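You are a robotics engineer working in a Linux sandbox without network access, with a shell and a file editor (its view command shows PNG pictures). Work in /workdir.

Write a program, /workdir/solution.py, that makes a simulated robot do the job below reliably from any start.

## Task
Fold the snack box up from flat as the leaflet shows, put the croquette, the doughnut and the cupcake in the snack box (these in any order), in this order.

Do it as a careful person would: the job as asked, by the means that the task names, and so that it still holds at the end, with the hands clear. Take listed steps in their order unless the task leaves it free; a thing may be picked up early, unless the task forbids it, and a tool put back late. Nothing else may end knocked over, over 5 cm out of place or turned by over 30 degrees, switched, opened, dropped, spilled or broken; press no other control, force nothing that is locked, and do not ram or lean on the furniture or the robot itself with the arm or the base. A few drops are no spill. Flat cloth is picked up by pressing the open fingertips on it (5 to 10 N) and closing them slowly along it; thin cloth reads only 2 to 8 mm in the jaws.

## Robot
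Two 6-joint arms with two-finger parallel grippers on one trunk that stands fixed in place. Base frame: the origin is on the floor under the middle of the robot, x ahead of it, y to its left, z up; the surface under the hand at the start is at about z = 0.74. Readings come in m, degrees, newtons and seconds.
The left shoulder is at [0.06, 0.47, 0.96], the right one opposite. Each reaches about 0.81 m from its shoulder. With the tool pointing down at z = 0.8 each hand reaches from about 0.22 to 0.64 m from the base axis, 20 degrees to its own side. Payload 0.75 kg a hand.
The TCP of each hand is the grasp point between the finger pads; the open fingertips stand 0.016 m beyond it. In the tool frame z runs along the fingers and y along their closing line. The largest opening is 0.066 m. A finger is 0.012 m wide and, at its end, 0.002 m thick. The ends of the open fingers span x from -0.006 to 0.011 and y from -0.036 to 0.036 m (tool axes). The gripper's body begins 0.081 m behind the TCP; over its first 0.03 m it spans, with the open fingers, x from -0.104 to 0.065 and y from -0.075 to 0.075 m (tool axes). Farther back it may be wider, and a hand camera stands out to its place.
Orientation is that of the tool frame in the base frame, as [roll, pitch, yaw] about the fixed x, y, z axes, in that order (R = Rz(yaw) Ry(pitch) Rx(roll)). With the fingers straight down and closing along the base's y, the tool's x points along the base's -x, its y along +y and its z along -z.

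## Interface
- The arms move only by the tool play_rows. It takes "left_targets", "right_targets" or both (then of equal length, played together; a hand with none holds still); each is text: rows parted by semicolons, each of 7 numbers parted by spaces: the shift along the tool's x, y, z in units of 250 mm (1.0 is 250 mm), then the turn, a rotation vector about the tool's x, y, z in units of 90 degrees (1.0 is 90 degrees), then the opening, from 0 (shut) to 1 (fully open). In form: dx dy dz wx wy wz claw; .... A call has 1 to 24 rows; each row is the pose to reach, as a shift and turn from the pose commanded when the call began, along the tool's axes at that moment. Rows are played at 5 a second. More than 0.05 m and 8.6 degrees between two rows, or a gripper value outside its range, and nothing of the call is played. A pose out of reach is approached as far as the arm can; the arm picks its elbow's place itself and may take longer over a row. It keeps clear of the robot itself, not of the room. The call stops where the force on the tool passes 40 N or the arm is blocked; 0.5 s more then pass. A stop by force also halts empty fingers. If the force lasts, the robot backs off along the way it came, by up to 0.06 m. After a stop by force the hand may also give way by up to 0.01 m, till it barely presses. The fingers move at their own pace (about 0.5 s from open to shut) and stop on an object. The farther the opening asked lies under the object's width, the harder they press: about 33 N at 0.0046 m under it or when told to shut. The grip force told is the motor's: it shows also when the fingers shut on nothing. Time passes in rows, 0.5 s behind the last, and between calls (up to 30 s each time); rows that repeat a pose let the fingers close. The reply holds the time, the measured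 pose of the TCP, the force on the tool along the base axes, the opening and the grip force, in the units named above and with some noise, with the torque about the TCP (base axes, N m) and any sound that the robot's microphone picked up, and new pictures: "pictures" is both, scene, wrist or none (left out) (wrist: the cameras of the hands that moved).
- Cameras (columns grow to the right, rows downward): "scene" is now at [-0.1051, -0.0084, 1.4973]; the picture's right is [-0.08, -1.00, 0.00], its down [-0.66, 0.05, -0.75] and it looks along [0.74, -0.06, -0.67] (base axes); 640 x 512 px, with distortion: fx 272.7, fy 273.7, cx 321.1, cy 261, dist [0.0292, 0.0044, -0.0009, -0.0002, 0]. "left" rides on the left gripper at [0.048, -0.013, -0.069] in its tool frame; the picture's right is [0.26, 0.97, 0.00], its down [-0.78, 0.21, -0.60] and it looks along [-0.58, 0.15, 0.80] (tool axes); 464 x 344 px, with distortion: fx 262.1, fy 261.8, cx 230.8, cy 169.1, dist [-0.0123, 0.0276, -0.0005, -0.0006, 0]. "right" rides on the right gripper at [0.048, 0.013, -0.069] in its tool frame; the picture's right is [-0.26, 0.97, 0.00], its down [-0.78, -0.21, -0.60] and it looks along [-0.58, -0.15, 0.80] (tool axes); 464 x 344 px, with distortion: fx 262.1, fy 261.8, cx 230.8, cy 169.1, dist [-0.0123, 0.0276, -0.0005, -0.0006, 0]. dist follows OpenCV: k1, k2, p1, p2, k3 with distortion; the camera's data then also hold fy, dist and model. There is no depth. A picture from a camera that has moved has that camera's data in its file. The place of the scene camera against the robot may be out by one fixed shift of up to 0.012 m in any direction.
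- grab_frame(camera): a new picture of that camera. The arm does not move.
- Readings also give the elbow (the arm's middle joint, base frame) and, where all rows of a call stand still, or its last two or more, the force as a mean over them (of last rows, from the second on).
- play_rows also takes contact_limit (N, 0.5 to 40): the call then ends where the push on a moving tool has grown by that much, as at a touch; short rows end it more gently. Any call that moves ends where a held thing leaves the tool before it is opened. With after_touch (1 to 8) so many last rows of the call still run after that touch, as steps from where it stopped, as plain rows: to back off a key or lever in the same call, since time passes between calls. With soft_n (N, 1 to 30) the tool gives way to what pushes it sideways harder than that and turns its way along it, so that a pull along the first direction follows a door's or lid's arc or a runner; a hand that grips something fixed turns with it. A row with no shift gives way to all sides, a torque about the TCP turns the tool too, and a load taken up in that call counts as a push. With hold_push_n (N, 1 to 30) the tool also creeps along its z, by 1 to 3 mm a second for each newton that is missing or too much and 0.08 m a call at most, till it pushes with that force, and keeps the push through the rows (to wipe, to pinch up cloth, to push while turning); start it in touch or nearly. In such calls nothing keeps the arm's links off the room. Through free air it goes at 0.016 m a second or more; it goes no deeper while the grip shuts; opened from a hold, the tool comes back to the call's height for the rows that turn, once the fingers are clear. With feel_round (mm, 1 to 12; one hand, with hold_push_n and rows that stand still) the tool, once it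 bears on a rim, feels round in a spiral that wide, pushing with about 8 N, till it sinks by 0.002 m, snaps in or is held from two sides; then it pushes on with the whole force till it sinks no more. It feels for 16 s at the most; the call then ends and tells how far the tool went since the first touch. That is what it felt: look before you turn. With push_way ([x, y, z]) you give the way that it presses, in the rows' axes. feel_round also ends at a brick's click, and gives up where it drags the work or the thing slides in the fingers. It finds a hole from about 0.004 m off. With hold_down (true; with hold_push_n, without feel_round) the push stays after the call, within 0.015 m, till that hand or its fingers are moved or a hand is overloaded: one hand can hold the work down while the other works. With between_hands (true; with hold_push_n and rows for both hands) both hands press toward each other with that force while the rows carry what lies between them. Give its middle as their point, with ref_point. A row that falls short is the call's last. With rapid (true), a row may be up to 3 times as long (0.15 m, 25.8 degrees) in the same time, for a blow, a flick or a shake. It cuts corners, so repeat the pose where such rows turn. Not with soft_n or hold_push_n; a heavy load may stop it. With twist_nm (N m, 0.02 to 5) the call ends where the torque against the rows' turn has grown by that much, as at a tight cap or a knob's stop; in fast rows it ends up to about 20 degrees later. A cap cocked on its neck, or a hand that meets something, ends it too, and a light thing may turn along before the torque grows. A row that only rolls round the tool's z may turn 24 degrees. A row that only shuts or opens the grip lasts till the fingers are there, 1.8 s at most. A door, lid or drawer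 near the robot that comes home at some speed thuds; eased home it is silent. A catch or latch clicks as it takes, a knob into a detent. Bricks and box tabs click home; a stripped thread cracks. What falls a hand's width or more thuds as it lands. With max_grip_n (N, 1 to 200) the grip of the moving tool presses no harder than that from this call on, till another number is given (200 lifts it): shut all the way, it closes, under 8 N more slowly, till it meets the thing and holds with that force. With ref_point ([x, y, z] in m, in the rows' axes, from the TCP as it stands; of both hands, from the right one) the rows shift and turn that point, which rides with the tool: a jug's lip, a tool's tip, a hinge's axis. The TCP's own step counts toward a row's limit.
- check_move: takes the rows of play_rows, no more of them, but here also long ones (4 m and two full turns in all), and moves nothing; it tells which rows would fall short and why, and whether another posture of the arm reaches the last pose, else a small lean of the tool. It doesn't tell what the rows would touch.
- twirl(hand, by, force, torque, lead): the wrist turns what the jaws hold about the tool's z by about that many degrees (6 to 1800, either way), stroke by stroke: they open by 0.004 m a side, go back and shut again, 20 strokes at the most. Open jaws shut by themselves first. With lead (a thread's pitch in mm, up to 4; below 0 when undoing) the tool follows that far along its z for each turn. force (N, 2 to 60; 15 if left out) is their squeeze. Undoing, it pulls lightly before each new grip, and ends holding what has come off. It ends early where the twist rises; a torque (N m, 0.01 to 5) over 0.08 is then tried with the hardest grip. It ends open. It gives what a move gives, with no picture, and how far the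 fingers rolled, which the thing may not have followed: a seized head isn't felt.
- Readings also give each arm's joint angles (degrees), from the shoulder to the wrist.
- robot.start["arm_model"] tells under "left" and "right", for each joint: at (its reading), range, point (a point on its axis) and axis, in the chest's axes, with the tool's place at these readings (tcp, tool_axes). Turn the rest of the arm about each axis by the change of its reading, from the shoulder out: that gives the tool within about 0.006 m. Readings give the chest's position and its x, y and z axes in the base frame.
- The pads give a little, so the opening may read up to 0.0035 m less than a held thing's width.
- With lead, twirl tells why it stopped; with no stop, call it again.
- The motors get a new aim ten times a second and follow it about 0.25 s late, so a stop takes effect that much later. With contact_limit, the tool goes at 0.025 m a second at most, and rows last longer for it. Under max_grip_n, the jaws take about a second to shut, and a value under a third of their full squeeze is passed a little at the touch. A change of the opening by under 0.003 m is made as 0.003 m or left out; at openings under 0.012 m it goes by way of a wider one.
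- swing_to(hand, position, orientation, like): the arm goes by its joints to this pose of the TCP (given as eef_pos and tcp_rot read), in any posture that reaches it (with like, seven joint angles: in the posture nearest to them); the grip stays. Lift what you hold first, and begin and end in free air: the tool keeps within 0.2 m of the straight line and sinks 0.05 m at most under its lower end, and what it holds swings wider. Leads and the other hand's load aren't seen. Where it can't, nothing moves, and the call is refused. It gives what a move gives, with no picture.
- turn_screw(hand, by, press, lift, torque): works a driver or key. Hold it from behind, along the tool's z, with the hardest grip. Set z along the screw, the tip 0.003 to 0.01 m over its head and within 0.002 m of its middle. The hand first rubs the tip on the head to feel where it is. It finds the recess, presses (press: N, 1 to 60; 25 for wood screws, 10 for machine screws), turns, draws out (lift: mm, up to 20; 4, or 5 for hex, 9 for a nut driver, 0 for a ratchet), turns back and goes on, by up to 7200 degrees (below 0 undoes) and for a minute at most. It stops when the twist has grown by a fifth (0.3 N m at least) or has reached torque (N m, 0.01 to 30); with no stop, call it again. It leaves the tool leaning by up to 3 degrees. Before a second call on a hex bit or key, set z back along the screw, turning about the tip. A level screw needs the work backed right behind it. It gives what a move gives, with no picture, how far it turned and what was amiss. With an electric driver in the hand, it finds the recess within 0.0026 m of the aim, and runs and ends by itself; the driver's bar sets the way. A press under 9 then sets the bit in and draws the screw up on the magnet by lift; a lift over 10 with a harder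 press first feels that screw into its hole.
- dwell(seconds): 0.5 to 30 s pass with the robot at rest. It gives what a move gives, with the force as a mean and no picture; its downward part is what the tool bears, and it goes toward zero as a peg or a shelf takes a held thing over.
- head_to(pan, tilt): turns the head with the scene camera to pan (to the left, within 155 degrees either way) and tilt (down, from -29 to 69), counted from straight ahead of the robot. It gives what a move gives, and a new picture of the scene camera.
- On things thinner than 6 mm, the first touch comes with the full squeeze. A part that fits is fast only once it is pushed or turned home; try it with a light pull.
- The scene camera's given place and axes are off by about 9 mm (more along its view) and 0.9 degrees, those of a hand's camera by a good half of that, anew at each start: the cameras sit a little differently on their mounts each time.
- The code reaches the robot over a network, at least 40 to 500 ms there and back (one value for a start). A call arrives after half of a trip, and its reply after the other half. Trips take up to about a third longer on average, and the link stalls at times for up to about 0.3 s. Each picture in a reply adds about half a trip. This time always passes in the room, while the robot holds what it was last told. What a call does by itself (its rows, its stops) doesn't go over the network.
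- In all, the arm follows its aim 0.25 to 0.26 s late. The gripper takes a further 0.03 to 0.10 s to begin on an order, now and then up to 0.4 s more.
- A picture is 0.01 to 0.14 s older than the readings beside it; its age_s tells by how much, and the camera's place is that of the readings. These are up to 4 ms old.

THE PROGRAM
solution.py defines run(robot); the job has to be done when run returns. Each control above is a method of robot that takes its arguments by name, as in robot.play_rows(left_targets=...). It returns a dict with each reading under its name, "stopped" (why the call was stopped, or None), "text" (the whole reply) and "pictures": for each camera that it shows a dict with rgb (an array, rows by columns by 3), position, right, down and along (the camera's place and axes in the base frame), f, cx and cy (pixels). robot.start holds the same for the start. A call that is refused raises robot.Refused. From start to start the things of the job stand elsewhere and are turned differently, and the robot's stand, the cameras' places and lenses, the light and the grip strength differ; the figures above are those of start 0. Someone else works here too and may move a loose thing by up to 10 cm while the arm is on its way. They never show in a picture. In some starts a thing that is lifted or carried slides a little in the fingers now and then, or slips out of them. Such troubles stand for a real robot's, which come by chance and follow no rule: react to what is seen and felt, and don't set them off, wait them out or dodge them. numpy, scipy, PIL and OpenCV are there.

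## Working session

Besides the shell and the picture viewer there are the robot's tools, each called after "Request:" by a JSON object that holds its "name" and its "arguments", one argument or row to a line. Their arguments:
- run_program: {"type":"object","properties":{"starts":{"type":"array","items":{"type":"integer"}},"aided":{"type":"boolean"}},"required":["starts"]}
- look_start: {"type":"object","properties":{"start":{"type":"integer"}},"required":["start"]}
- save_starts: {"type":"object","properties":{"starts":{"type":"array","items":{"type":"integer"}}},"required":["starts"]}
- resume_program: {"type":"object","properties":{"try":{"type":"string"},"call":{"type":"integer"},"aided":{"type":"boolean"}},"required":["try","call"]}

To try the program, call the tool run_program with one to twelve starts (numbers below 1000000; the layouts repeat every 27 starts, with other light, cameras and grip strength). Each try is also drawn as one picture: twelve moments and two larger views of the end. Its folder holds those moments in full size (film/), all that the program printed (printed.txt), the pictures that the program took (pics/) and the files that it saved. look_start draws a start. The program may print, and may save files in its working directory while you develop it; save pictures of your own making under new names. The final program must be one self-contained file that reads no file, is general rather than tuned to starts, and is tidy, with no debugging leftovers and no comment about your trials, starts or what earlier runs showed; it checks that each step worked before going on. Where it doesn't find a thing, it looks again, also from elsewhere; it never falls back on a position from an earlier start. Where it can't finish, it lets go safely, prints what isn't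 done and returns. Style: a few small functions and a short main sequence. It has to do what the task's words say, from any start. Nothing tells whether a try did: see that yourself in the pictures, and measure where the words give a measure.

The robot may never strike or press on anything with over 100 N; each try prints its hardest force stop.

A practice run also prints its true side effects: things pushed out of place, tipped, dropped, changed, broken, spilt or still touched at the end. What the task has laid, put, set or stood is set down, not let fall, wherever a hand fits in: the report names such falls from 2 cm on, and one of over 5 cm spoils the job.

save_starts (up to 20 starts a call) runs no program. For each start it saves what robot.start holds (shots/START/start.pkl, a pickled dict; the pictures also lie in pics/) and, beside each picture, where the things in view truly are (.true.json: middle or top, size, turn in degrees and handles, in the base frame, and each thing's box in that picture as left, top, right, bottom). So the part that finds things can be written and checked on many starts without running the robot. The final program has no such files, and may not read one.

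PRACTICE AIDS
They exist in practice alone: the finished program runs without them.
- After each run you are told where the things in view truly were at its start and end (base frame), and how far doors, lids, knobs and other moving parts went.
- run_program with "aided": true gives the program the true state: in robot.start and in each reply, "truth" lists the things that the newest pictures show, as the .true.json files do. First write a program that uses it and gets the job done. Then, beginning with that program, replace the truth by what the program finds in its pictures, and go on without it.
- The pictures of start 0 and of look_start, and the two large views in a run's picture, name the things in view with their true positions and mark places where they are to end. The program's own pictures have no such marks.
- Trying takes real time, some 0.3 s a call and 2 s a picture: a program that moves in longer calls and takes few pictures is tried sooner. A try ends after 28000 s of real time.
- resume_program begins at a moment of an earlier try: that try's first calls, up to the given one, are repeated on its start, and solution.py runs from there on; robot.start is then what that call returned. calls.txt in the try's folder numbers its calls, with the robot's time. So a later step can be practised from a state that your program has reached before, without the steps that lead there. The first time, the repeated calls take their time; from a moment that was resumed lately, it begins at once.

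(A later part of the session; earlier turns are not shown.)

View /workdir/v/a.png

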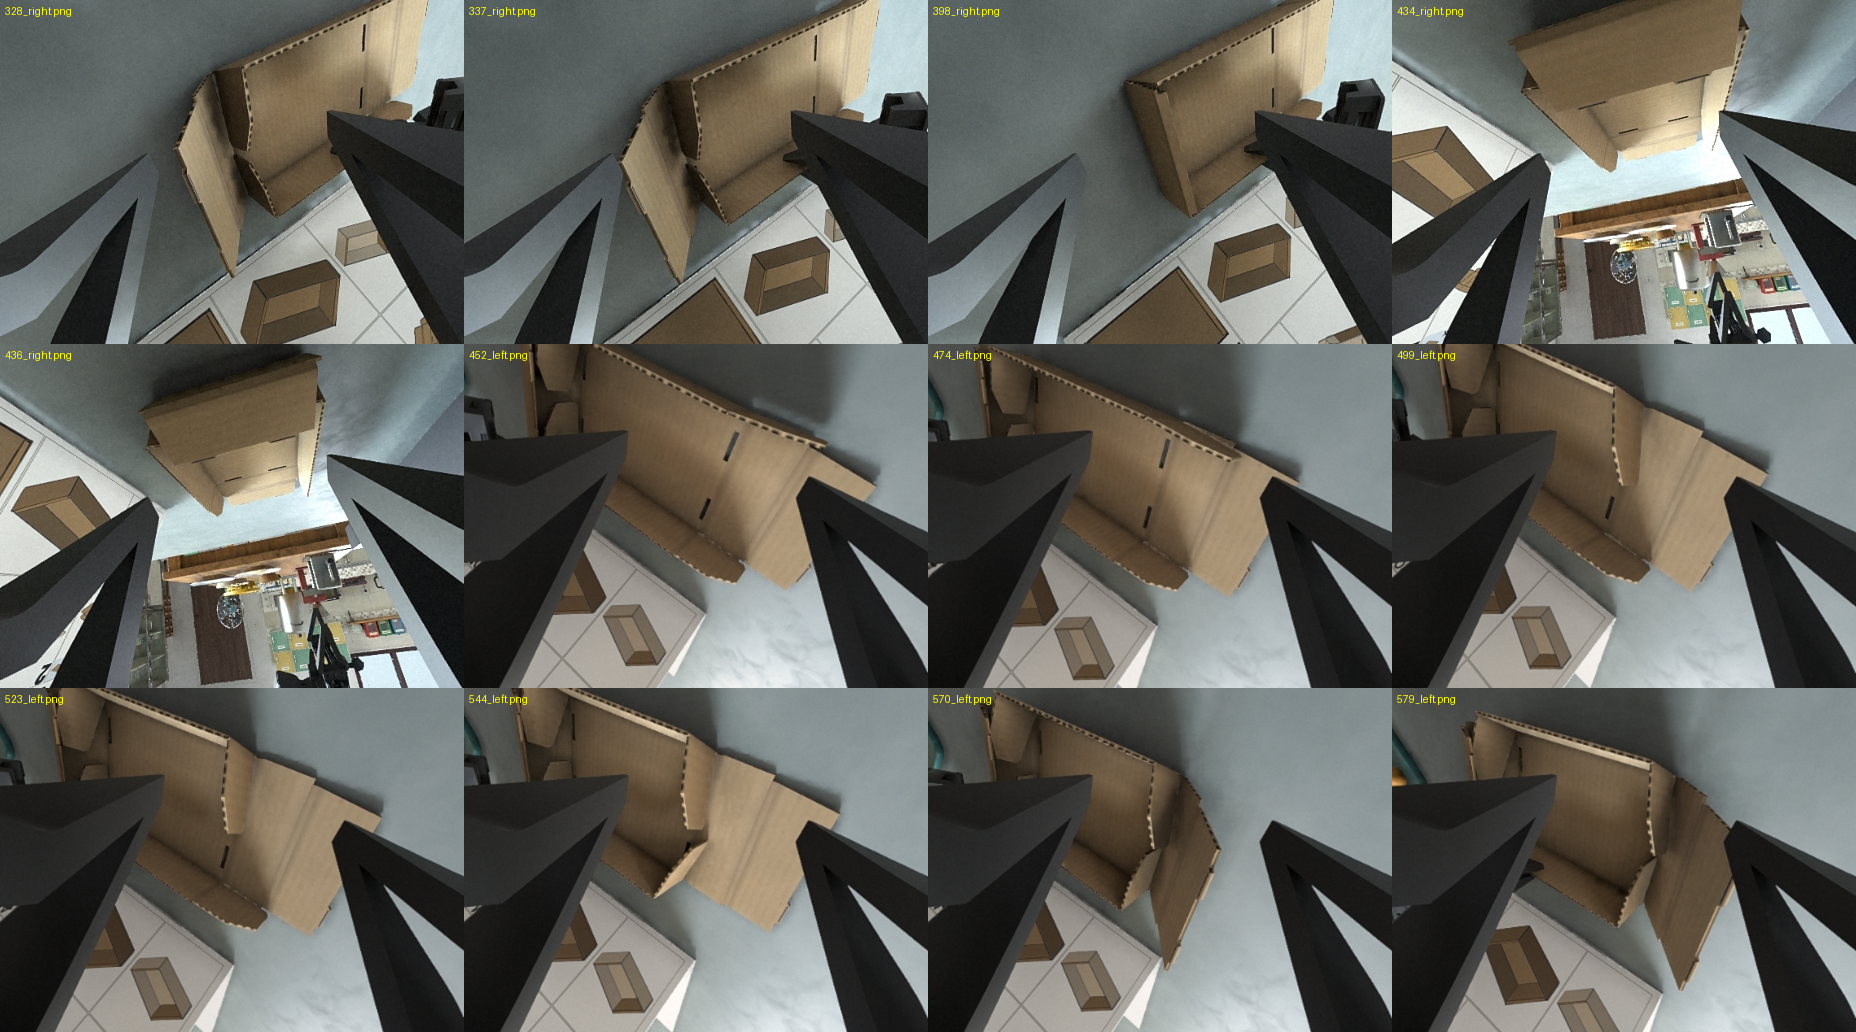

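View /workdir/v/b.png

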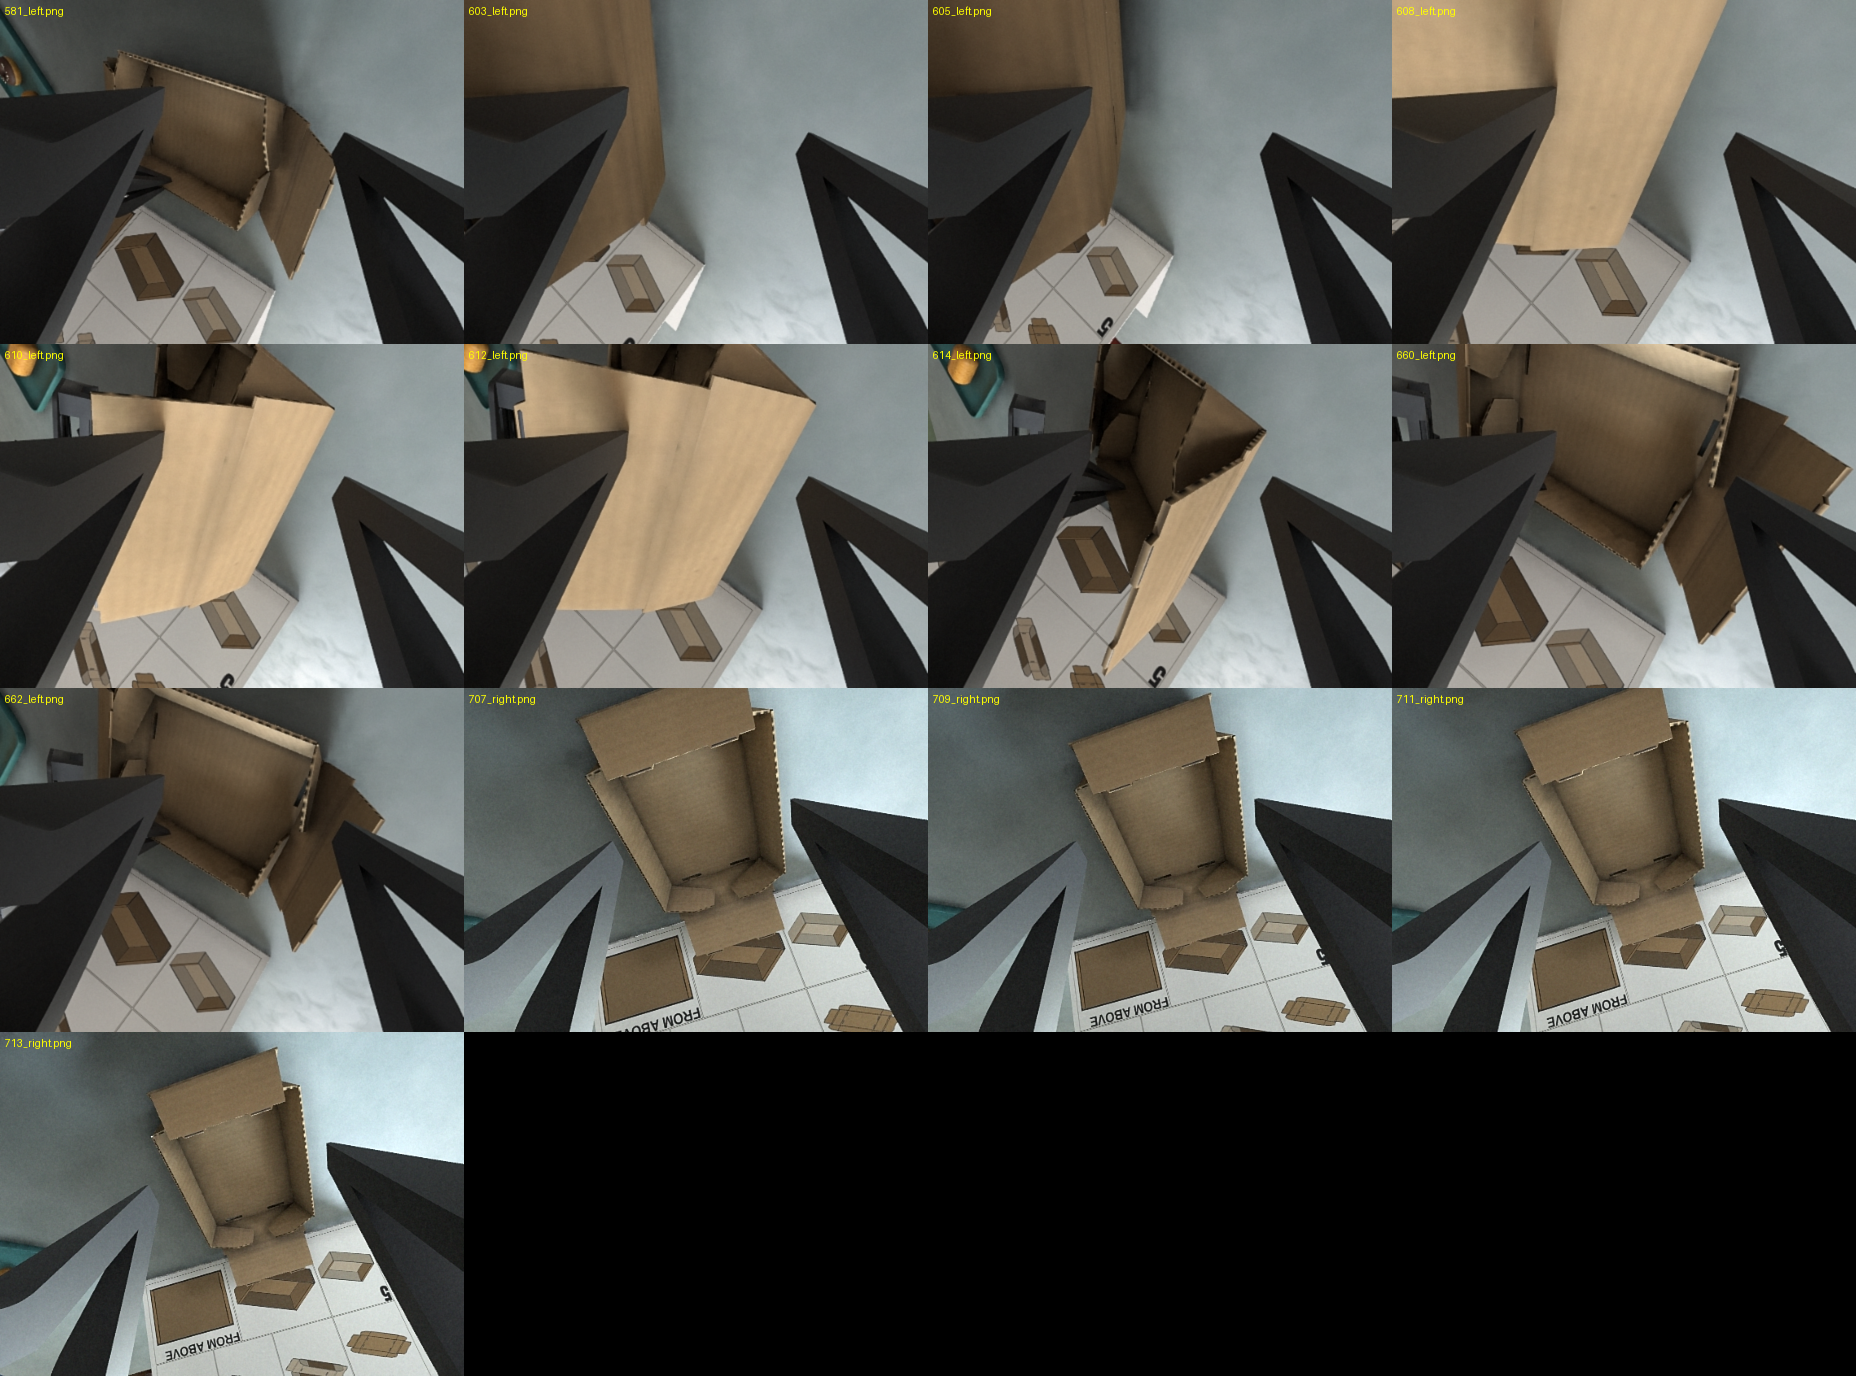

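```bash
cd /workdir && cat harness.py dev_solution.py s.sh p.sh; cat src/a_model.py | sed -n '1,200p'
```

```text
import sys,os,glob,pickle,inspect,re,time,traceback
sys.path.insert(0,'/workdir')
import numpy as np, final as S
np.set_printoptions(precision=1,suppress=True,linewidth=200)
def truth_creases(truth,far):
    T={t['name']:t for t in truth}; b=T.get('snack box')
    if not b: return None,{}
    ax=S.turn(S.UP,b['yaw'])@S.Y; g=1 if ax@far>0 else -1; a={}; b=dict(b)
    for n,t in T.items():
        if 'now' not in t: continue
        w=n.split()[2:]; s=g if 'back' in w else -g; k=g if 'left' in w else -g
        a[('ear',s,k) if 'ear' in w else ('outer',k) if 'outer' in w else ('inner',k) if 'inner' in w else ('strip',k) if 'top' in w else ('wall',s)]=t['now']
    return b,a
def short(key): return {'wall':'','ear':'e','outer':'o','strip':'s','inner':'i'}[key[0]]+(('F' if key[1]>0 else 'N') if key[0] in('wall','ear') else '')+('' if key[0]=='wall' else 'l' if key[-1]>0 else 'r')
def cre(a,least=1.5): return ' '.join(f'{short(k)}{a[k]:.0f}' for k in S.FLAT if k in a and abs(a[k])>least)
def a_folded(box): return bool(box and box.creases['inner',1]>90)
class Proxy:
    def __init__(s,robot):
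        s.r=robot; s.start=robot.start; s.Refused=robot.Refused; s.n=0; s.log=open('log.txt','w'); s.out=open('out.txt','w'); s.last=robot.start; s.truth=robot.start.get('truth',[]); s.box=None; s.fn=''; s.nl=0
    def p(s,*a): print(*a,file=s.out,flush=True); print('>>',*a,file=s.log,flush=True)
    def state(s):
        b,a=truth_creases(s.truth,s.box.far if s.box else S.X)
        return '' if not b else f"[{b['centre'][0]*1e3:.0f} {b['centre'][1]*1e3:.0f} y{b['yaw']%180-90:.0f}"+(f" t{b['tilt']}" if b['tilt'] else '')+f"] {cre(a)}"+s.foods(b)
    def foods(s,b):
        if a_folded(s.box) is False: return ''
        return ''.join(f" {t['name'][:3]}{((np.array(t['centre'])-b['centre'])*1e3).round().astype(int)}"+(f"t{t['tilt']}" if t['tilt'] else '') for t in s.truth if t['name'] in('croquette','cupcake','doughnut'))
    def __getattr__(s,name):
        def f(**k):
            r=getattr(s.r,name)(**k); s.n+=1; s.last={**s.last,**r}; s.truth=r.get('truth',s.truth)
            st=[f'{x.function}:{x.lineno}' if i==0 else x.function for i,x in enumerate(x for x in inspect.stack(0) if x.filename.endswith('final.py') and x.function not in('move','shift','wait','play','grip','press'))]
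            line=f"#{s.n} {s.last['time']:.0f}s {'<'.join(st[:2])}"
            for h in ('left','right'):
                if h+'_targets' in k or name=='dwell' or k.get('hand')==h:
                    p=np.array(r[h+'_eef_pos'])-[0,0,.74]; line+=f" {h[0]}{(p*1e3).round().astype(int)} F{np.array(r[h+'_force']).round().astype(int)} o{r[h+'_opening']*1e3:.0f} g{r[h+'_grip_force']:.0f}"
            why=r['stopped'] or ''; why='touch' if 'as much as was asked' in why else why[:70]
            extra=[l[:110] for l in r['text'].split('\n') if not l.startswith(('time','left_','right_','chest','head','left joints','right joints','stopped in','stops so far','truth')) and l.strip() and name=='play_rows']
            line=re.sub(' +',' ',f"{line} {s.state()} {why} {' '.join(extra)}")
            print(line,file=s.log,flush=True)
            if extra or (why and why!='touch'): print(' !',line,file=s.out,flush=True)
            return r
        return f
def start(robot,steps,use_truth=(),begin=None,until=None,watched=(),borrow=None):
    """steps: list of (name, function(W)); W is a dict of the program's state"""
    P=Proxy(robot); W={}; names=[n for n,_ in steps]; first=0
    if robot.start['time']>0:
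        for f in [borrow] if borrow else sorted(glob.glob('/workdir/runs/*/ck_*.pkl'))[::-1]:
            c=pickle.load(open(f,'rb'))
            if borrow or abs(c['time']-robot.start['time'])<.05 and np.allclose(c['pos'],robot.start['left_eef_pos'],atol=.002): break
        else: raise SystemExit('no checkpoint')
        W=c['W']; P.n=c['n']; first=names.index(begin) if begin else names.index(c['after'])+1; P.box=W.get('box')
        if P.box: P.box.inside={f:v for g,v in P.box.inside.items() for f in S.FOODS if f.name==g.name}
        shared=dict(robot.start)
        for v in W.values():
            if isinstance(v,S.Hand): v.robot=P; v.reply=shared; v.shoulder=np.array([.06,.47*v.side,.96]); borrow and setattr(v,'aim',(*v.pose,0 if v.gap<.012 else v.gap/S.JAWS))
    W['robot']=P; fit=S.fit_box; best=S.best_fit
    def spy(view,box,free,*a,**k):
        r=fit(view,box,free,*a,**k)
        if view.opening is None:
            b,true=truth_creases(P.truth,box.far); P.p(f"      scene y{r[0][2]-(b['yaw']%180-90) if b else 99:.1f} q{r[2]:.2f}") if r[2]<.45 or (b and abs(r[0][2]-(b['yaw']%180-90))>2) else 0
            pickle.dump(dict(pic=view.pic,p=view.p,R=view.R,mount=view.mount,opening=None,blobs=view.blobs,place=box.place.copy(),creases=dict(box.creases),free=free,true=true,b=b,args=(a,k)),open(f'scene{P.n:03d}.pkl','wb'))
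        return r
    def spy2(view,box,free,*a):
        b,true=truth_creases(P.truth,box.far)
        pickle.dump(dict(pic=view.pic,p=view.p,R=view.R,mount=view.mount,opening=view.opening,blobs=view.blobs,place=box.place.copy(),creases=dict(box.creases),free=free,true=true,b=b,unsure=a[0],args=(a[1:],{})),open(f'look{P.n:03d}.pkl','wb'))
        box.creases.update({k:v for k,v in true.items() if k[0] in use_truth})
        r=best(view,box,[f for f in free if f[0] not in use_truth],*a); x=r[0]
        d='' if not b else f"d{((x[:2]-b['centre'][:2])*1e3).round().astype(int)} y{x[2]-(b['yaw']%180-90):.0f}"
        (P.p if r[-1]<.8 or any(abs(r[1][f]-true.get(f,0))>8 for f in free) else lambda t: print('>>',t,file=P.log))(re.sub(' +',' ',f" look#{P.n} {d} dz{x[3]*1e3:.0f} w{x[4:6]} q{r[-1]:.2f} "+' '.join(f"{short(f)}{r[1][f]:.0f}/{true.get(f,np.nan):.0f}" for f in free if f[0] not in use_truth)))
        return r
    match=S.match_food
    def spy3(view,food,*a):
        t=[t for t in P.truth if t['name']==food.name]
        pickle.dump(dict(pic=view.pic,p=view.p,R=view.R,mount=view.mount,opening=view.opening,args=a[:2],name=food.name,true=t),open(f'food{P.n:03d}{food.name[:3]}.pkl','wb'))
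        return match(view,food,*a)
    S.match_food=spy3
    S.fit_box=spy; S.best_fit=spy2
    def watch(name):
        f=getattr(S,name)
        def g(*a,**k):
            r=f(*a,**k)
            if name=='steady' and not a[1].rigid: P.p(f"  held {S.held_angle(a[0],a[1]):.1f} true {truth_creases(P.truth,a[1].far)[1].get(('wall',1),np.nan):.1f}"); return r
            P.p(f"  {name} #{P.n} {'' if r is None else round(float(r),4)} o{a[0].gap*1e3:.0f} {P.state()}"); return r
        setattr(S,name,g)
    for n in watched: watch(n)
    for name,f in steps[first:]:
        try: f(W)
        except S.Failed as e: P.p('FAILED',name,e,P.state()); break
        except Exception: P.p('CRASH',name,traceback.format_exc()[-600:]); break
        P.box=W.get('box'); P.p(f"== {name} #{P.n} {P.last['time']:.0f}s {P.state()}")
        hands=[v for v in W.values() if isinstance(v,S.Hand)]; replies=[h.reply for h in hands]
        for h in hands: h.robot=None; h.reply={k:v for k,v in h.reply.items() if k!='pictures'}
        pickle.dump(dict(W={k:v for k,v in W.items() if k!='robot'},n=P.n,time=P.last['time'],pos=P.last['left_eef_pos'],after=name),open(f'ck_{P.n:03d}.pkl','wb'))
        for h,r in zip(hands,replies): h.robot=P; h.reply=r
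        if name==until: break
import sys; sys.path.insert(0,'/workdir')
import harness as H, final as S, numpy as np
from final import *
def init(W):
    r=W['robot']; reply=dict(r.start); W['L'],W['R']=Hand(r,'left',reply),Hand(r,'right',reply); withdraw(W['R'],W['L'])
    W['box']=box=find_blank(r); r.box=box; W['x']=max(box.place[0]-.04,.40)
def walls(W): fold_long_walls(W['L'],W['box'])
def hold1(W): hold(W['L'],W['box']); slide(W['L'],W['box'],[.39,.165]); S.steady(W['L'],W['box'])
def fold_ears(h,box,o): look_at_end(h,box,o); S.fold_ear(h,box,o,-1); S.fold_ear(h,box,o,1)
def ears1(W): fold_ears(W['R'],W['box'],W['L'])
def raise1(W): raise_flap(W['R'],W['box'],W['L'])
def slide1(W): slide(W['L'],W['box'],[.385,.09])
def roll1(W): lock_flap(W['R'],W['box'],W['L'])
def hold2(W):
    L,R,box=W['L'],W['R'],W['box']; R.park(); slide(L,box,[.39,.075]); L.let_go(); L.park(); hold(R,box); slide(R,box,[.39,.075]); S.steady(R,box)
def ears2(W): fold_ears(W['L'],W['box'],W['R'])
def raise2(W): raise_flap(W['L'],W['box'],W['R'])
def slide2(W): slide(W['R'],W['box'],[.39,.075])
def roll2(W): lock_flap(W['L'],W['box'],W['R'])
def bring(W): W['L'].park(); turn_box(W['R'],W['box'],max(.38,W['x']-.05))
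def food0(W): pack(W['R'],W['box'],FOODS[0])
def food1(W): pack(W['R'],W['box'],FOODS[1])
def food2(W): pack(W['R'],W['box'],FOODS[2])
def end(W): withdraw(W['R'],W['L']); W['robot'].p('inside',[f.name for f in W['box'].inside])
STEPS=[(f.__name__,f) for f in (init,walls,hold1,ears1,raise1,slide1,roll1,hold2,ears2,raise2,slide2,roll2,bring,food0,food1,food2,end)]
def run(robot): H.start(robot,STEPS,watched=('pinch_wall','roll_flap','squeeze_flap','sweep_ear','steady'))
# s.sh RUN : one line per start: held/true wall angles, clicks, retries, stops
for r in runs/$1_start*; do echo -n "$(basename $r | sed s/_start/./): "; grep "held [0-9]" $r/out.txt | awk '{printf "%.0f/%.0f ",$2,$4}'; echo -n "clicks $(grep -o click $r/log.txt | wc -l) thud $(grep -o thud $r/log.txt | wc -l) ears $(grep -c sweep_ear\ # $r/out.txt) rolls $(grep -c roll_flap\ # $r/out.txt) reach $(grep -c 'out of reach' $r/log.txt) "; grep "force on\|pinch_wall.* 0.0\|roll_flap.* 0.0\|squeeze_flap.* 0.0\|FAILED\|CRASH" $r/out.txt | sed 's/ \[.*//; s/ [lr]\[.*//' | tr -s ' ' | tr '\n' ';'; grep -h "look#" $r/log.txt | sed 's/.*look#\([0-9]*\).* q\([0-9.]*\).*/\1 \2/' | awk '$2<0.73{printf " q%s:%s",$1,$2}'; echo; done
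# p.sh RUN START FROM TO : compact log lines
awk -v a=$3 -v b=$4 '/^#/{n=substr($1,2)+0} n>=a&&n<=b' /workdir/runs/$(printf %03d $1)_start$2/log.txt | sed 's/<raise_wall//; s/eN[lr]-[0-9]*//g; /dwell/s/r\[ 3[0-9 -]*\] F[^]]*] o66 g0//' | cut -c1-${5:-170}
"""Folds the snack box up from its flat blank and packs the croquette, the cupcake and the doughnut into it.

The box is measured by fitting a model of its panels to the edges in the pictures, the food by its colour and
shape. Lengths are in metres and angles in degrees. The box's axes are 'far' (across it) and 'left' (along it);
a 'side' of 1 or -1 picks the far or near long wall, and each hand folds the end that lies on its own side.
"""
import contextlib
import re

import cv2
import numpy as np
from scipy.spatial.transform import Rotation

X, Y, UP = np.eye(3)
LEVEL = X + Y
SIDES = (1, -1)
TABLE = 0.74
JAWS = 0.066
STAY = (None, None, None)


class Failed(Exception):
    """A step that could not be done."""


# ---------------------------------------------------------------- geometry

def length(v):
    return np.linalg.norm(v, axis=-1)


def unit(v):
    return np.asarray(v, float) / length(v)[..., None]


def cos(deg):
    return np.cos(np.radians(deg))


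def sin(deg):
    return np.sin(np.radians(deg))


def rotation(vector):
    return Rotation.from_rotvec(np.radians(vector)).as_matrix()


def turn(axis, deg):
    return rotation(unit(axis) * deg)


def turn_between(A, B):
    return np.degrees(Rotation.from_matrix(A.T @ B).as_rotvec())


def arc(origin, first, second, deg, radius):
    return origin + (first * cos(deg) + second * sin(deg)) * radius


def down(bulge, *leans):
    """Tool axes with the fingers down and the gripper's back toward bulge; each (way, degrees) leans the tips."""
    R = np.column_stack([-bulge, np.cross(UP, bulge), -UP])
    for way, deg in leans:
        R = turn(np.cross(-UP, way), deg) @ R
    return R


def tip(R, claw=0, toward=None):
    """From the TCP to a fingertip: of open jaws, the one that lies toward the given way."""
    side = 0 if toward is None else np.sign(R[:, 1] @ toward)
    return R @ [0.004, side * claw * JAWS / 2, 0.016]


def tip_at(point, R, claw=0, toward=None):
    return point - tip(R, claw, toward), R, claw


# ---------------------------------------------------------------- the box

def outline(*millimetres):
    """A panel's corners, away from its crease and along it, given those of one half."""
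    return np.array([*millimetres, *[(r, -t) for r, t in millimetres[::-1]]]) / 1000


HALF_WIDTH, HALF_LENGTH, HALF_CARD, WALL_HEIGHT, EAR_CREASE = 0.0664, 0.0982, 0.0015, 0.0484, 0.095
BASE = outline((-98.2, 66.4), (98.2, 66.4))
WALL = outline((0, 94.5), (48, 94.5))
EAR = np.array([(3, 0), (3, 57.3), (5.8, 60.4), (30.2, 60.4), (43.8, 37.1), (46.8, 0)]) / 1000
FLAP = {'outer': outline((0, 68.3), (48, 68.3)), 'strip': outline((0, 65), (7, 65)),
        'inner': outline((0, 64.3), (45.7, 61.7))}
FLAT = {**{(name, s): 0.0 for name in ('wall', *FLAP) for s in SIDES},
        **{('ear', s, end): 0.0 for s in SIDES for end in SIDES}}
SLOT_RIM = ([(0.089 + 0.0022 * s, t, -s, 0) for s in SIDES for t in (0.027, 0.035, 0.043)]
            + [(0.089, 0.0348 + 0.0137 * s, 0, -s) for s in SIDES * 2])
SLOTS = np.vstack([np.multiply(SLOT_RIM, [end, s, end, s]) for end in SIDES for s in SIDES])


class Box:
    """What is known of the box: its x, y and yaw, the angles of its creases and where the food lies in it."""

    def __init__(self, place, creases=FLAT):
        self.place, self.creases, self.inside = np.array(place, float), dict(creases), {}

    @property
    def centre(self):
        return np.r_[self.place[:2], TABLE]

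    @property
    def far(self):
        return turn(UP, self.place[2]) @ X

    @property
    def left(self):
        return turn(UP, self.place[2]) @ Y

    @property
    def rigid(self):
        """Whether a locked end holds the long walls upright."""
        return any(self.creases['inner', end] > 90 for end in SIDES)

    def covers(self, points, margin):
        across, along = (np.abs((points - self.centre) @ axis) for axis in (self.far, self.left))
        return (across < HALF_WIDTH + margin) & (along < HALF_LENGTH + margin)


def flap_state(end, *angles):
    return {(name, end): deg for name, deg in zip(FLAP, (*angles, 0, 0))}


def panels(creases):
    """Each panel's origin, axis away from its crease, second axis and outline, in the box's frame."""
    found = {('base',): (UP * HALF_CARD, Y, X, BASE)}
    for s in SIDES:
        origin, deg = X * s * HALF_WIDTH + UP * HALF_CARD, creases['wall', s]
        rising, inward = arc(0, X * s, UP, deg, 1), arc(0, UP, -X * s, deg, 1)
        found['wall', s] = origin, rising, Y, WALL
        for end in SIDES:
            along = arc(0, Y * end, inward, creases['ear', s, end], 1)
            found['ear', s, end] = origin + Y * end * EAR_CREASE, rising, along, EAR
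        origin, deg = Y * s * HALF_LENGTH + UP * HALF_CARD, 0
        for name, shape in FLAP.items():
            deg += creases[name, s]
            found[name, s] = origin, arc(0, Y * s, UP, deg, 1), X, shape
            origin = arc(origin, Y * s, UP, deg, shape[1, 0])
    return found


def outline_points(name, shape):
    """Points round a panel, with their outward directions; the long creases, which hardly show, are left out."""
    rows = []
    for a, b in zip(shape, np.roll(shape, -1, 0)):
        count, outward = int(length(b - a) / 0.006), unit(b - a)[::-1] * [1, -1]
        outward *= np.sign(outward @ (a - shape.mean(0)))
        rows += [[*(a + (b - a) * (i + 0.5) / count), *outward] for i in range(count)]
    rows = np.array(rows)
    if name == 'base':
        return np.vstack([SLOTS, rows[(abs(rows[:, 3]) < 0.5) | (abs(rows[:, 0]) > 0.07)]])
    return rows[(rows[:, 2] > -0.5) | (abs(rows[:, 1]) > 0.07)] if name == 'wall' else rows


OUTLINES = {key: outline_points(key[0], panel[3]) for key, panel in panels(FLAT).items()}


def edges(creases):
    """The outline points of all panels (the slots' first), their outward directions and their tangents."""
    parts = []
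    for key, (origin, first, second, _) in panels(creases).items():
        rows = OUTLINES[key]
        parts.append([origin + rows[:, :2] @ [first, second], rows[:, 2:] @ [first, second],
                      rows[:, 2:] @ [-second, first]])
    parts[0][0][:len(SLOTS), 2] += HALF_CARD
    return np.concatenate(parts, axis=1)


def first_hit(creases, eye, points):
    """How far along each ray from the eye (1 at its point) the box is first met."""
    nearest, rays = np.full(len(points), np.inf), points - eye
    for origin, first, second, shape in panels(creases).values():
        normal, side = np.cross(first, second), np.roll(shape, -1, 0) - shape
        t = ((origin - eye) @ normal) / (rays @ normal + 1e-12)
        hit = (eye + rays * t[:, None] - origin) @ np.array([first, second]).T
        left = side[:, 0] * (hit[:, 1:] - shape[:, 1]) - side[:, 1] * (hit[:, :1] - shape[:, 0])
        nearest = np.where(((left > 0).all(1) | (left < 0).all(1)) & (t > 0), np.minimum(nearest, t), nearest)
    return nearest
```

```bash
cd /workdir && sed -n '325,440p' runs/095_start1056/calls.txt | tr '\n' ';' | sed 's/ s play_rows//g'; echo; ls runs/095_start1056/film; for r in 089 094 077; do ./s.sh $r | cut -c1-230; done | head -120
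```

```text
325 521.1;326 522.2;327 523.4;328 525.1;329 526.2;330 527.4;331 528.6;332 530.1;333 530.9;334 531.7;335 532.9;336 533.6;337 534.4;338 536.6;339 538.5;340 540.9;341 541.9;342 542.7;343 543.9;344 545.8;345 547.8;346 552.1;347 554.0;348 554.7;349 555.5;350 556.3;351 557.0;352 557.7;353 558.9;354 560.9;355 562.8;356 567.2;357 569.5;358 571.1;359 571.9;360 574.6;361 575.4;362 576.2;363 577.2;364 577.9;365 578.7;366 580.9;367 582.4;368 583.2;369 584.0;370 584.7;371 585.5;372 586.3;373 587.0;374 589.2;375 590.8;376 591.5;377 592.3;378 593.2;379 594.0;380 594.9;381 595.8;382 598.0;383 599.6;384 603.0;385 603.7;386 604.9;387 605.6;388 606.4;389 607.2;390 609.3;391 611.5;392 614.5;393 617.5;394 618.2;395 621.0;396 621.8;397 627.6;398 628.6;399 629.6;400 630.5;401 632.1;402 632.9;403 633.6;404 634.4;405 636.6;406 637.3;407 638.1;408 638.9;409 641.0;410 643.2;411 645.0;412 645.7;413 650.0;414 650.7;415 651.5;416 652.9;417 653.6;418 654.8;419 656.2;420 657.5;421 658.7;422 659.9;423 661.0;424 662.2;425 663.4;426 664.5;427 665.9;428 667.3;429 668.4;430 669.6;431 675.1 s dwell;432 678.3;433 679.6;434 680.4;435 686.6;436 687.3;437 688.1;438 689.5;439 690.2;440 691.0;
00_0s.png
01_60s.png
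02_165s.png
03_292s.png
04_437s.png
05_603s.png
06_719s.png
07_887s.png
08_909s.png
09_985s.png
10_1066s.png
11_1080s.png
089.1026: 88/89 88/89 88/89 clicks 4 thud 0 ears 4 rolls 2 reach 0 
089.1027: 88/89 88/89 89/89 clicks 4 thud 0 ears 4 rolls 2 reach 5  ! #156 254s lever_wall:672<fold_long_wall; ! #187 299s lever_wall:672<fold_long_wall; ! #219 344s lever_wall:672<fold_long_wall; pinch_wall #306 0.0 o14; ! #317 4
089.1028: 88/85 88/86 88/85 clicks 4 thud 0 ears 4 rolls 2 reach 0 
089.1029: 88/87 88/87 88/87 clicks 4 thud 0 ears 4 rolls 2 reach 1  ! #104 184s pin_floor:653<lever_wall; ! #168 277s lever_wall:672<fold_long_wall; ! #198 320s lever_wall:672<fold_long_wall; ! #229 366s lever_wall:672<fold_long_w
089.1030: 88/86 88/87 89/87 clicks 4 thud 0 ears 4 rolls 2 reach 0 
089.1031: 88/88 88/89 89/90 clicks 4 thud 0 ears 4 rolls 2 reach 0  pinch_wall #172 0.0 o5;
089.1032: 88/86 88/87 88/86 clicks 4 thud 0 ears 4 rolls 2 reach 0 
089.1033: 88/85 88/86 88/85 clicks 4 thud 0 ears 4 rolls 2 reach 0  pinch_wall #109 0.0 o16;
094.1036: 88/86 88/87 88/86 clicks 4 thud 0 ears 8 rolls 2 reach 0  pinch_wall #170 0.0 o5; ! #376 642s squeeze_flap:993<lock_flap;
094.1044: 88/86 89/87 88/86 clicks 4 thud 0 ears 8 rolls 2 reach 1  ! #125 217s lever_wall:673<fold_long_wall; pinch_wall #176 0.0 o7; ! #185 319s scoop_wall:720<pinch_wall; ! #187 322s scoop_wall:720<pinch_wall;
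094.1045: 88/90 88/90 89/91 clicks 4 thud 0 ears 8 rolls 3 reach 0 
094.1046: 88/87 88/88 88/87 clicks 4 thud 0 ears 8 rolls 3 reach 0 
077.11: 89/86 89/87 88/85 clicks 4 thud 0 ears 4 rolls 2 reach 0 
077.12: 89/89 89/89 88/88 clicks 4 thud 0 ears 4 rolls 2 reach 0 
077.16: 89/88 89/89 89/88 clicks 4 thud 0 ears 4 rolls 2 reach 0  ! #468 728s settle:515<carry;
077.17: 89/88 89/90 89/88 clicks 4 thud 0 ears 4 rolls 2 reach 0 
077.18: 88/86 89/88 89/86 clicks 4 thud 0 ears 4 rolls 2 reach 0  ! #120 192s lever_wall:665<fold_long_wall;
077.19: 89/90 89/91 89/91 clicks 4 thud 0 ears 4 rolls 2 reach 0  q345:0.54 q393:0.66
077.20: 89/88 89/89 89/88 clicks 4 thud 0 ears 4 rolls 2 reach 0  ! #121 205s lever_wall:658<fold_long_wall; ! #347 579s squeeze_flap:973<lock_flap; q374:0.60 q376:0.59 q419:0.66 q445:0.61
077.22: 89/88 89/89 89/88 clicks 4 thud 0 ears 4 rolls 2 reach 0  pinch_wall #86 0.0 o15; ! #144 235s lever_wall:658<fold_long_wall; ! #511 799s squeeze_flap:973<lock_flap;
```

```bash
cd /workdir && cat runs/095_start1056/pics/398_right.json | head -c 900; echo; python3 - <<'E'
import glob
d='runs/095_start1056/pics/'
ns=sorted({int(n.split('/')[-1][:3]) for n in glob.glob(d+'*.png')})
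print(ns)
E
sed -i "s/^def run(robot): H.start.*/def run(robot): H.start(robot,STEPS,watched=('pinch_wall','roll_flap','squeeze_flap','stroke_flap','press_flap','sweep_ear','steady'))/" dev_solution.py; cp dev_solution.py solution.py
```

```text
{"position": [0.2785, -0.0995, 0.9533], "right": [0.3008, 0.7841, 0.5429], "down": [0.7751, -0.5326, 0.3398], "along": [0.5556, 0.3186, -0.7679], "f": 262.1, "cx": 230.8, "cy": 169.1, "fy": 261.8, "dist": [-0.0123, 0.0276, -0.0005, -0.0006, 0], "model": "radial", "age_s": 0.024}
[0, 4, 7, 18, 53, 85, 113, 115, 152, 185, 205, 232, 234, 251, 276, 302, 328, 337, 398, 434, 436, 452, 474, 499, 523, 544, 570, 579, 581, 603, 605, 608, 610, 612, 614, 660, 662, 707, 709, 711, 713]
```

Request:
{"name": "run_program", "arguments": {
  "starts": [1056,1055,1050],
  "aided": true
}}

```text
start 1056: the program ran to its end; ended at 1159 s after 786 calls; force stops 3, the hardest at 40 N; side effects: none; picture: runs/096_start1056/film.png
truly, at the start (base frame, m): snack box middle [0.355, 0.101, 0.741], turned 69.0 degrees; croquette middle [0.458, -0.357, 0.759], turned -43.0 degrees; snack box inside top [0.351, 0.103, 0.743], turned 69.0 degrees; doughnut middle [0.4, -0.419, 0.756], turned -43.0 degrees; cupcake middle [0.34, -0.483, 0.763], turned -43.0 degrees; cake tray middle [0.4, -0.419, 0.746], turned -43.0 degrees; snack box left outer wall middle [0.311, -0.013, 0.741], turned to 0.0 degrees (shut 90.0, open 0.0); snack box left front ear middle [0.394, -0.047, 0.741], turned to 0.0 degrees (shut 90.0, open 0.0); snack box left wall top middle [0.301, -0.039, 0.741], turned to 0.0 degrees (shut 90.0, open 0.0); snack box left inner wall middle [0.292, -0.064, 0.741], turned to 0.0 degrees (shut 90.0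, open 0.0); snack box front wall middle [0.44, 0.069, 0.741], turned to 0.0 degrees (shut 90.0, open 0.0); snack box left back ear middle [0.227, 0.017, 0.741], turned to 0.0 degrees (shut 90.0, open 0.0); snack box back wall middle [0.27, 0.134, 0.741], turned to 0.0 degrees (shut 90.0, open 0.0); snack box right outer wall middle [0.399, 0.216, 0.741], turned to 0.0 degrees (shut 90.0, open 0.0); snack box leaflet middle [0.65, 0.022, 0.873], turned -92.0 degrees; snack box right front ear middle [0.483, 0.186, 0.741], turned to 0.0 degrees (shut 90.0, open 0.0)
truly, at the end (base frame, m): snack box middle [0.37, 0.052, 0.741], turned 3.0 degrees; croquette middle [0.364, 0.048, 0.758], turned 97.0 degrees; snack box inside top [0.369, 0.056, 0.743], turned 3.0 degrees; doughnut middle [0.421, 0.058, 0.755], turned -46.0 degrees; cupcake middle [0.312, 0.047, 0.762], turned -42.0 degrees; cake tray middle [0.4, -0.419, 0.746], turned -43.0 degrees; snack box back wall middle [0.366, 0.119, 0.766], turned to 89.5 degrees (shut 90.0, open 0.0); snack box right back ear middle [0.463, 0.095, 0.765], turned to 89.6 degrees (shut 90.0, open 0.0); snack box left wall top middle [0.274, 0.047, 0.79], turned to 81.9 degrees (shut 90.0, open 0.0); snack box right wall top middle [0.465, 0.057, 0.79], turned to 85.6 degrees (shut 90.0, open 0.0); snack box left inner wall middle [0.278, 0.047, 0.767], turned to 97.2 degrees (shut 90.0, open 0.0); snack box left outer wall middle [0.271, 0.047, 0.766], turned to 89.5 degrees (shut 90.0, open 0.0); snack box right inner wall middle [0.461, 0.057, 0.766], turned to 93.5 degrees (shut 90.0, open 0.0); snack box right outer wall middle [0.468, 0.058, 0.766], turned to 89.4 degrees (shut 90.0, open 0.0); snack box front wall middle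 [0.373, -0.014, 0.766], turned to 90.1 degrees (shut 90.0, open 0.0)
truly, parts that move: snack box left outer wall turns from 90 (shut) to 0 (open) degrees: 0 at the start, 0 to 90.8 on the way, 89.5 at the end; snack box left front ear turns from 90 (shut) to 0 (open) degrees: 0 at the start, 0 to 141.3 on the way, 89.6 at the end; snack box left wall top turns from 90 (shut) to 0 (open) degrees: 0 at the start, -0.1 to 99.2 on the way, 81.9 at the end; snack box left inner wall turns from 90 (shut) to 0 (open) degrees: 0 at the start, -0.1 to 115.2 on the way, 97.2 at the end; snack box front wall turns from 90 (shut) to 0 (open) degrees: 0 at the start, 0 to 127.6 on the way, 90.1 at the end; snack box left back ear turns from 90 (shut) to 0 (open) degrees: 0 at the start, -16.9 to 140.1 on the way, 89.6 at the end; snack box back wall turns from 90 (shut) to 0 (open) degrees: 0 at the start, 0 to 144.1 on the way, 89.5 at the end; snack box right outer wall turns from 90 (shut) to 0 (open) degrees: 0 at the start, 0 to 90.6 on the way, 89.4 at the end

start 1055: the program ran to its end; ended at 1101 s after 631 calls; force stops 1, the hardest at 40 N; side effects: none; picture: runs/096_start1055/film.png
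truly, at the start (base frame, m): snack box middle [0.42, 0.098, 0.741], turned -82.0 degrees; croquette middle [0.436, -0.241, 0.759], turned 42.0 degrees; snack box inside top [0.424, 0.099, 0.743], turned -82.0 degrees; doughnut middle [0.493, -0.305, 0.756], turned 42.0 degrees; cupcake middle [0.551, -0.371, 0.763], turned 42.0 degrees; snack box front wall middle [0.331, 0.086, 0.741], turned to 0.0 degrees (shut 90.0, open 0.0); snack box right front ear middle [0.349, -0.037, 0.741], turned to 0.0 degrees (shut 90.0, open 0.0); snack box right outer wall middle [0.437, -0.023, 0.741], turned to 0.0 degrees (shut 90.0, open 0.0); snack box left front ear middle [0.315, 0.209, 0.741], turned to 0.0 degrees (shut 90.0, open 0.0); snack box left outer wall middle [0.404, 0.219, 0.741], turned to 0.0 degrees (shut 90.0, open 0.0); snack box right wall top middle [0.441, -0.05, 0.741], turned to 0.0 degrees (shut 90.0, open 0.0); snack box back wall middle [0.51, 0.111, 0.741], turned to 0.0 degrees (shut 90.0, open 0.0); snack box left wall top middle [0.4, 0.247, 0.741], turned to 0.0 degrees (shut 90.0, open 0.0); snack box right inner wall middle [0.445, -0.077, 0.741], turned to 0.0 degrees (shut 90.0, open 0.0); snack box right back ear middle [0.526, -0.013, 0.741], turned to 0.0 degrees (shut 90.0, open 0.0); snack box left inner wall middle [0.396, 0.273, 0.741], turned to 0.0 degrees (shut 90.0, open 0.0)
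truly, at the end (base frame, m): snack box middle [0.369, 0.052, 0.741], turned -178.0 degrees; croquette middle [0.372, 0.039, 0.758], turned 92.0 degrees; snack box inside top [0.369, 0.048, 0.743], turned -178.0 degrees; doughnut middle [0.315, 0.042, 0.755], turned 22.0 degrees; cupcake middle [0.431, 0.06, 0.762], turned 36.0 degrees; cake tray middle [0.492, -0.305, 0.746], turned 42.0 degrees; snack box front wall middle [0.367, 0.118, 0.766], turned to 89.5 degrees (shut 90.0, open 0.0); snack box left front ear middle [0.463, 0.092, 0.765], turned to 89.6 degrees (shut 90.0, open 0.0); snack box right wall top middle [0.273, 0.049, 0.789], turned to 93.2 degrees (shut 90.0, open 0.0); snack box right inner wall middle [0.277, 0.049, 0.766], turned to 86.0 degrees (shut 90.0, open 0.0); snack box right outer wall middle [0.27, 0.049, 0.766], turned to 89.4 degrees (shut 90.0, open 0.0); snack box left wall top middle [0.464, 0.054, 0.789], turned to 93.4 degrees (shut 90.0, open 0.0); snack box left inner wall middle [0.46, 0.054, 0.766], turned to 85.8 degrees (shut 90.0, open 0.0); snack box left outer wall middle [0.467, 0.055, 0.766], turned to 89.4 degrees (shut 90.0, open 0.0); snack box back wall middle [0.371, -0.015, 0.766], turned to 90.2 degrees (shut 90.0, open 0.0)
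truly, parts that move: snack box front wall turns from 90 (shut) to 0 (open) degrees: 0 at the start, 0 to 142 on the way, 89.5 at the end; snack box right front ear turns from 90 (shut) to 0 (open) degrees: 0 at the start, -11.8 to 151.8 on the way, 89.6 at the end; snack box right outer wall turns from 90 (shut) to 0 (open) degrees: 0 at the start, 0 to 91.3 on the way, 89.4 at the end; snack box left front ear turns from 90 (shut) to 0 (open) degrees: 0 at the start, -11.8 to 138.4 on the way, 89.6 at the end; snack box left outer wall turns from 90 (shut) to 0 (open) degrees: 0 at the start, 0 to 90.6 on the way, 89.4 at the end; snack box right wall top turns from 90 (shut) to 0 (open) degrees: 0 at the start, 0 to 98.7 on the way, 93.2 at the end; snack box back wall turns from 90 (shut) to 0 (open) degrees: 0 at the start, 0 to 130.7 on the way, 90.2 at the end; snack box left wall top turns from 90 (shut) to 0 (open) degrees: 0 at the start, 0 to 100 on the way, 93.4 at the end

start 1050: the program ran to its end; ended at 1104 s after 667 calls; force stops 1, the hardest at 40 N; side effects: none; picture: runs/096_start1050/film.png
truly, at the start (base frame, m): snack box middle [0.353, 0.184, 0.741], turned -140.0 degrees; croquette middle [0.393, -0.202, 0.759], turned -20.0 degrees; snack box inside top [0.356, 0.181, 0.743], turned -140.0 degrees; doughnut middle [0.364, -0.282, 0.756], turned -20.0 degrees; cupcake middle [0.334, -0.365, 0.763], turned -20.0 degrees; cake tray middle [0.364, -0.282, 0.746], turned -20.0 degrees; snack box right outer wall middle [0.259, 0.105, 0.741], turned to 0.0 degrees (shut 90.0, open 0.0); snack box right back ear middle [0.315, 0.035, 0.741], turned to 0.0 degrees (shut 90.0, open 0.0); snack box back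 wall middle [0.411, 0.114, 0.741], turned to 0.0 degrees (shut 90.0, open 0.0); snack box right wall top middle [0.238, 0.087, 0.741], turned to 0.0 degrees (shut 90.0, open 0.0); snack box right inner wall middle [0.217, 0.07, 0.741], turned to 0.0 degrees (shut 90.0, open 0.0); snack box front wall middle [0.295, 0.253, 0.741], turned to 0.0 degrees (shut 90.0, open 0.0); snack box left outer wall middle [0.447, 0.262, 0.741], turned to 0.0 degrees (shut 90.0, open 0.0); snack box left back ear middle [0.506, 0.195, 0.741], turned to 0.0 degrees (shut 90.0, open 0.0); snack box left wall top middle [0.468, 0.28, 0.741], turned to 0.0 degrees (shut 90.0, open 0.0); snack box left front ear middle [0.391, 0.332, 0.741], turned to 0.0 degrees (shut 90.0, open 0.0)
truly, at the end (base frame, m): snack box middle [0.397, 0.028, 0.741], turned 178.0 degrees; croquette middle [0.394, 0.029, 0.758], turned 88.0 degrees; snack box inside top [0.397, 0.024, 0.743], turned 178.0 degrees; doughnut middle [0.34, 0.03, 0.755], turned -50.0 degrees; cupcake middle [0.452, 0.032, 0.762], turned -40.0 degrees; cake tray middle [0.364, -0.282, 0.746], turned -20.0 degrees; snack box front wall middle [0.399, 0.095, 0.766], turned to 89.5 degrees (shut 90.0, open 0.0); snack box right wall top middle [0.302, 0.031, 0.79], turned to 88.4 degrees (shut 90.0, open 0.0); snack box right inner wall middle [0.306, 0.031, 0.766], turned to 90.7 degrees (shut 90.0, open 0.0); snack box right outer wall middle [0.298, 0.031, 0.766], turned to 89.4 degrees (shut 90.0, open 0.0); snack box back wall middle [0.395, -0.038, 0.766], turned to 90.6 degrees (shut 90.0, open 0.0); snack box left front ear middle [0.493, 0.062, 0.765], turned to 89.6 degrees (shut 90.0, open 0.0); snack box left wall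 top middle [0.492, 0.025, 0.79], turned to 90.5 degrees (shut 90.0, open 0.0); snack box left inner wall middle [0.488, 0.025, 0.766], turned to 88.7 degrees (shut 90.0, open 0.0); snack box left outer wall middle [0.495, 0.025, 0.766], turned to 89.4 degrees (shut 90.0, open 0.0)
truly, parts that move: snack box right outer wall turns from 90 (shut) to 0 (open) degrees: 0 at the start, 0 to 91.2 on the way, 89.4 at the end; snack box right back ear turns from 90 (shut) to 0 (open) degrees: 0 at the start, 0 to 146.5 on the way, 89.6 at the end; snack box back wall turns from 90 (shut) to 0 (open) degrees: 0 at the start, 0 to 127.6 on the way, 90.6 at the end; snack box right wall top turns from 90 (shut) to 0 (open) degrees: 0 at the start, -0.1 to 98.9 on the way, 88.4 at the end; snack box right inner wall turns from 90 (shut) to 0 (open) degrees: 0 at the start, 0 to 107.4 on the way, 90.7 at the end; snack box front wall turns from 90 (shut) to 0 (open) degrees: 0 at the start, 0 to 139.2 on the way, 89.5 at the end; snack box left outer wall turns from 90 (shut) to 0 (open) degrees: 0 at the start, 0 to 90.7 on the way, 89.4 at the end; snack box left back ear turns from 90 (shut) to 0 (open) degrees: 0 at the start, 0 to 162.9 on the way, 89.6 at the end
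```

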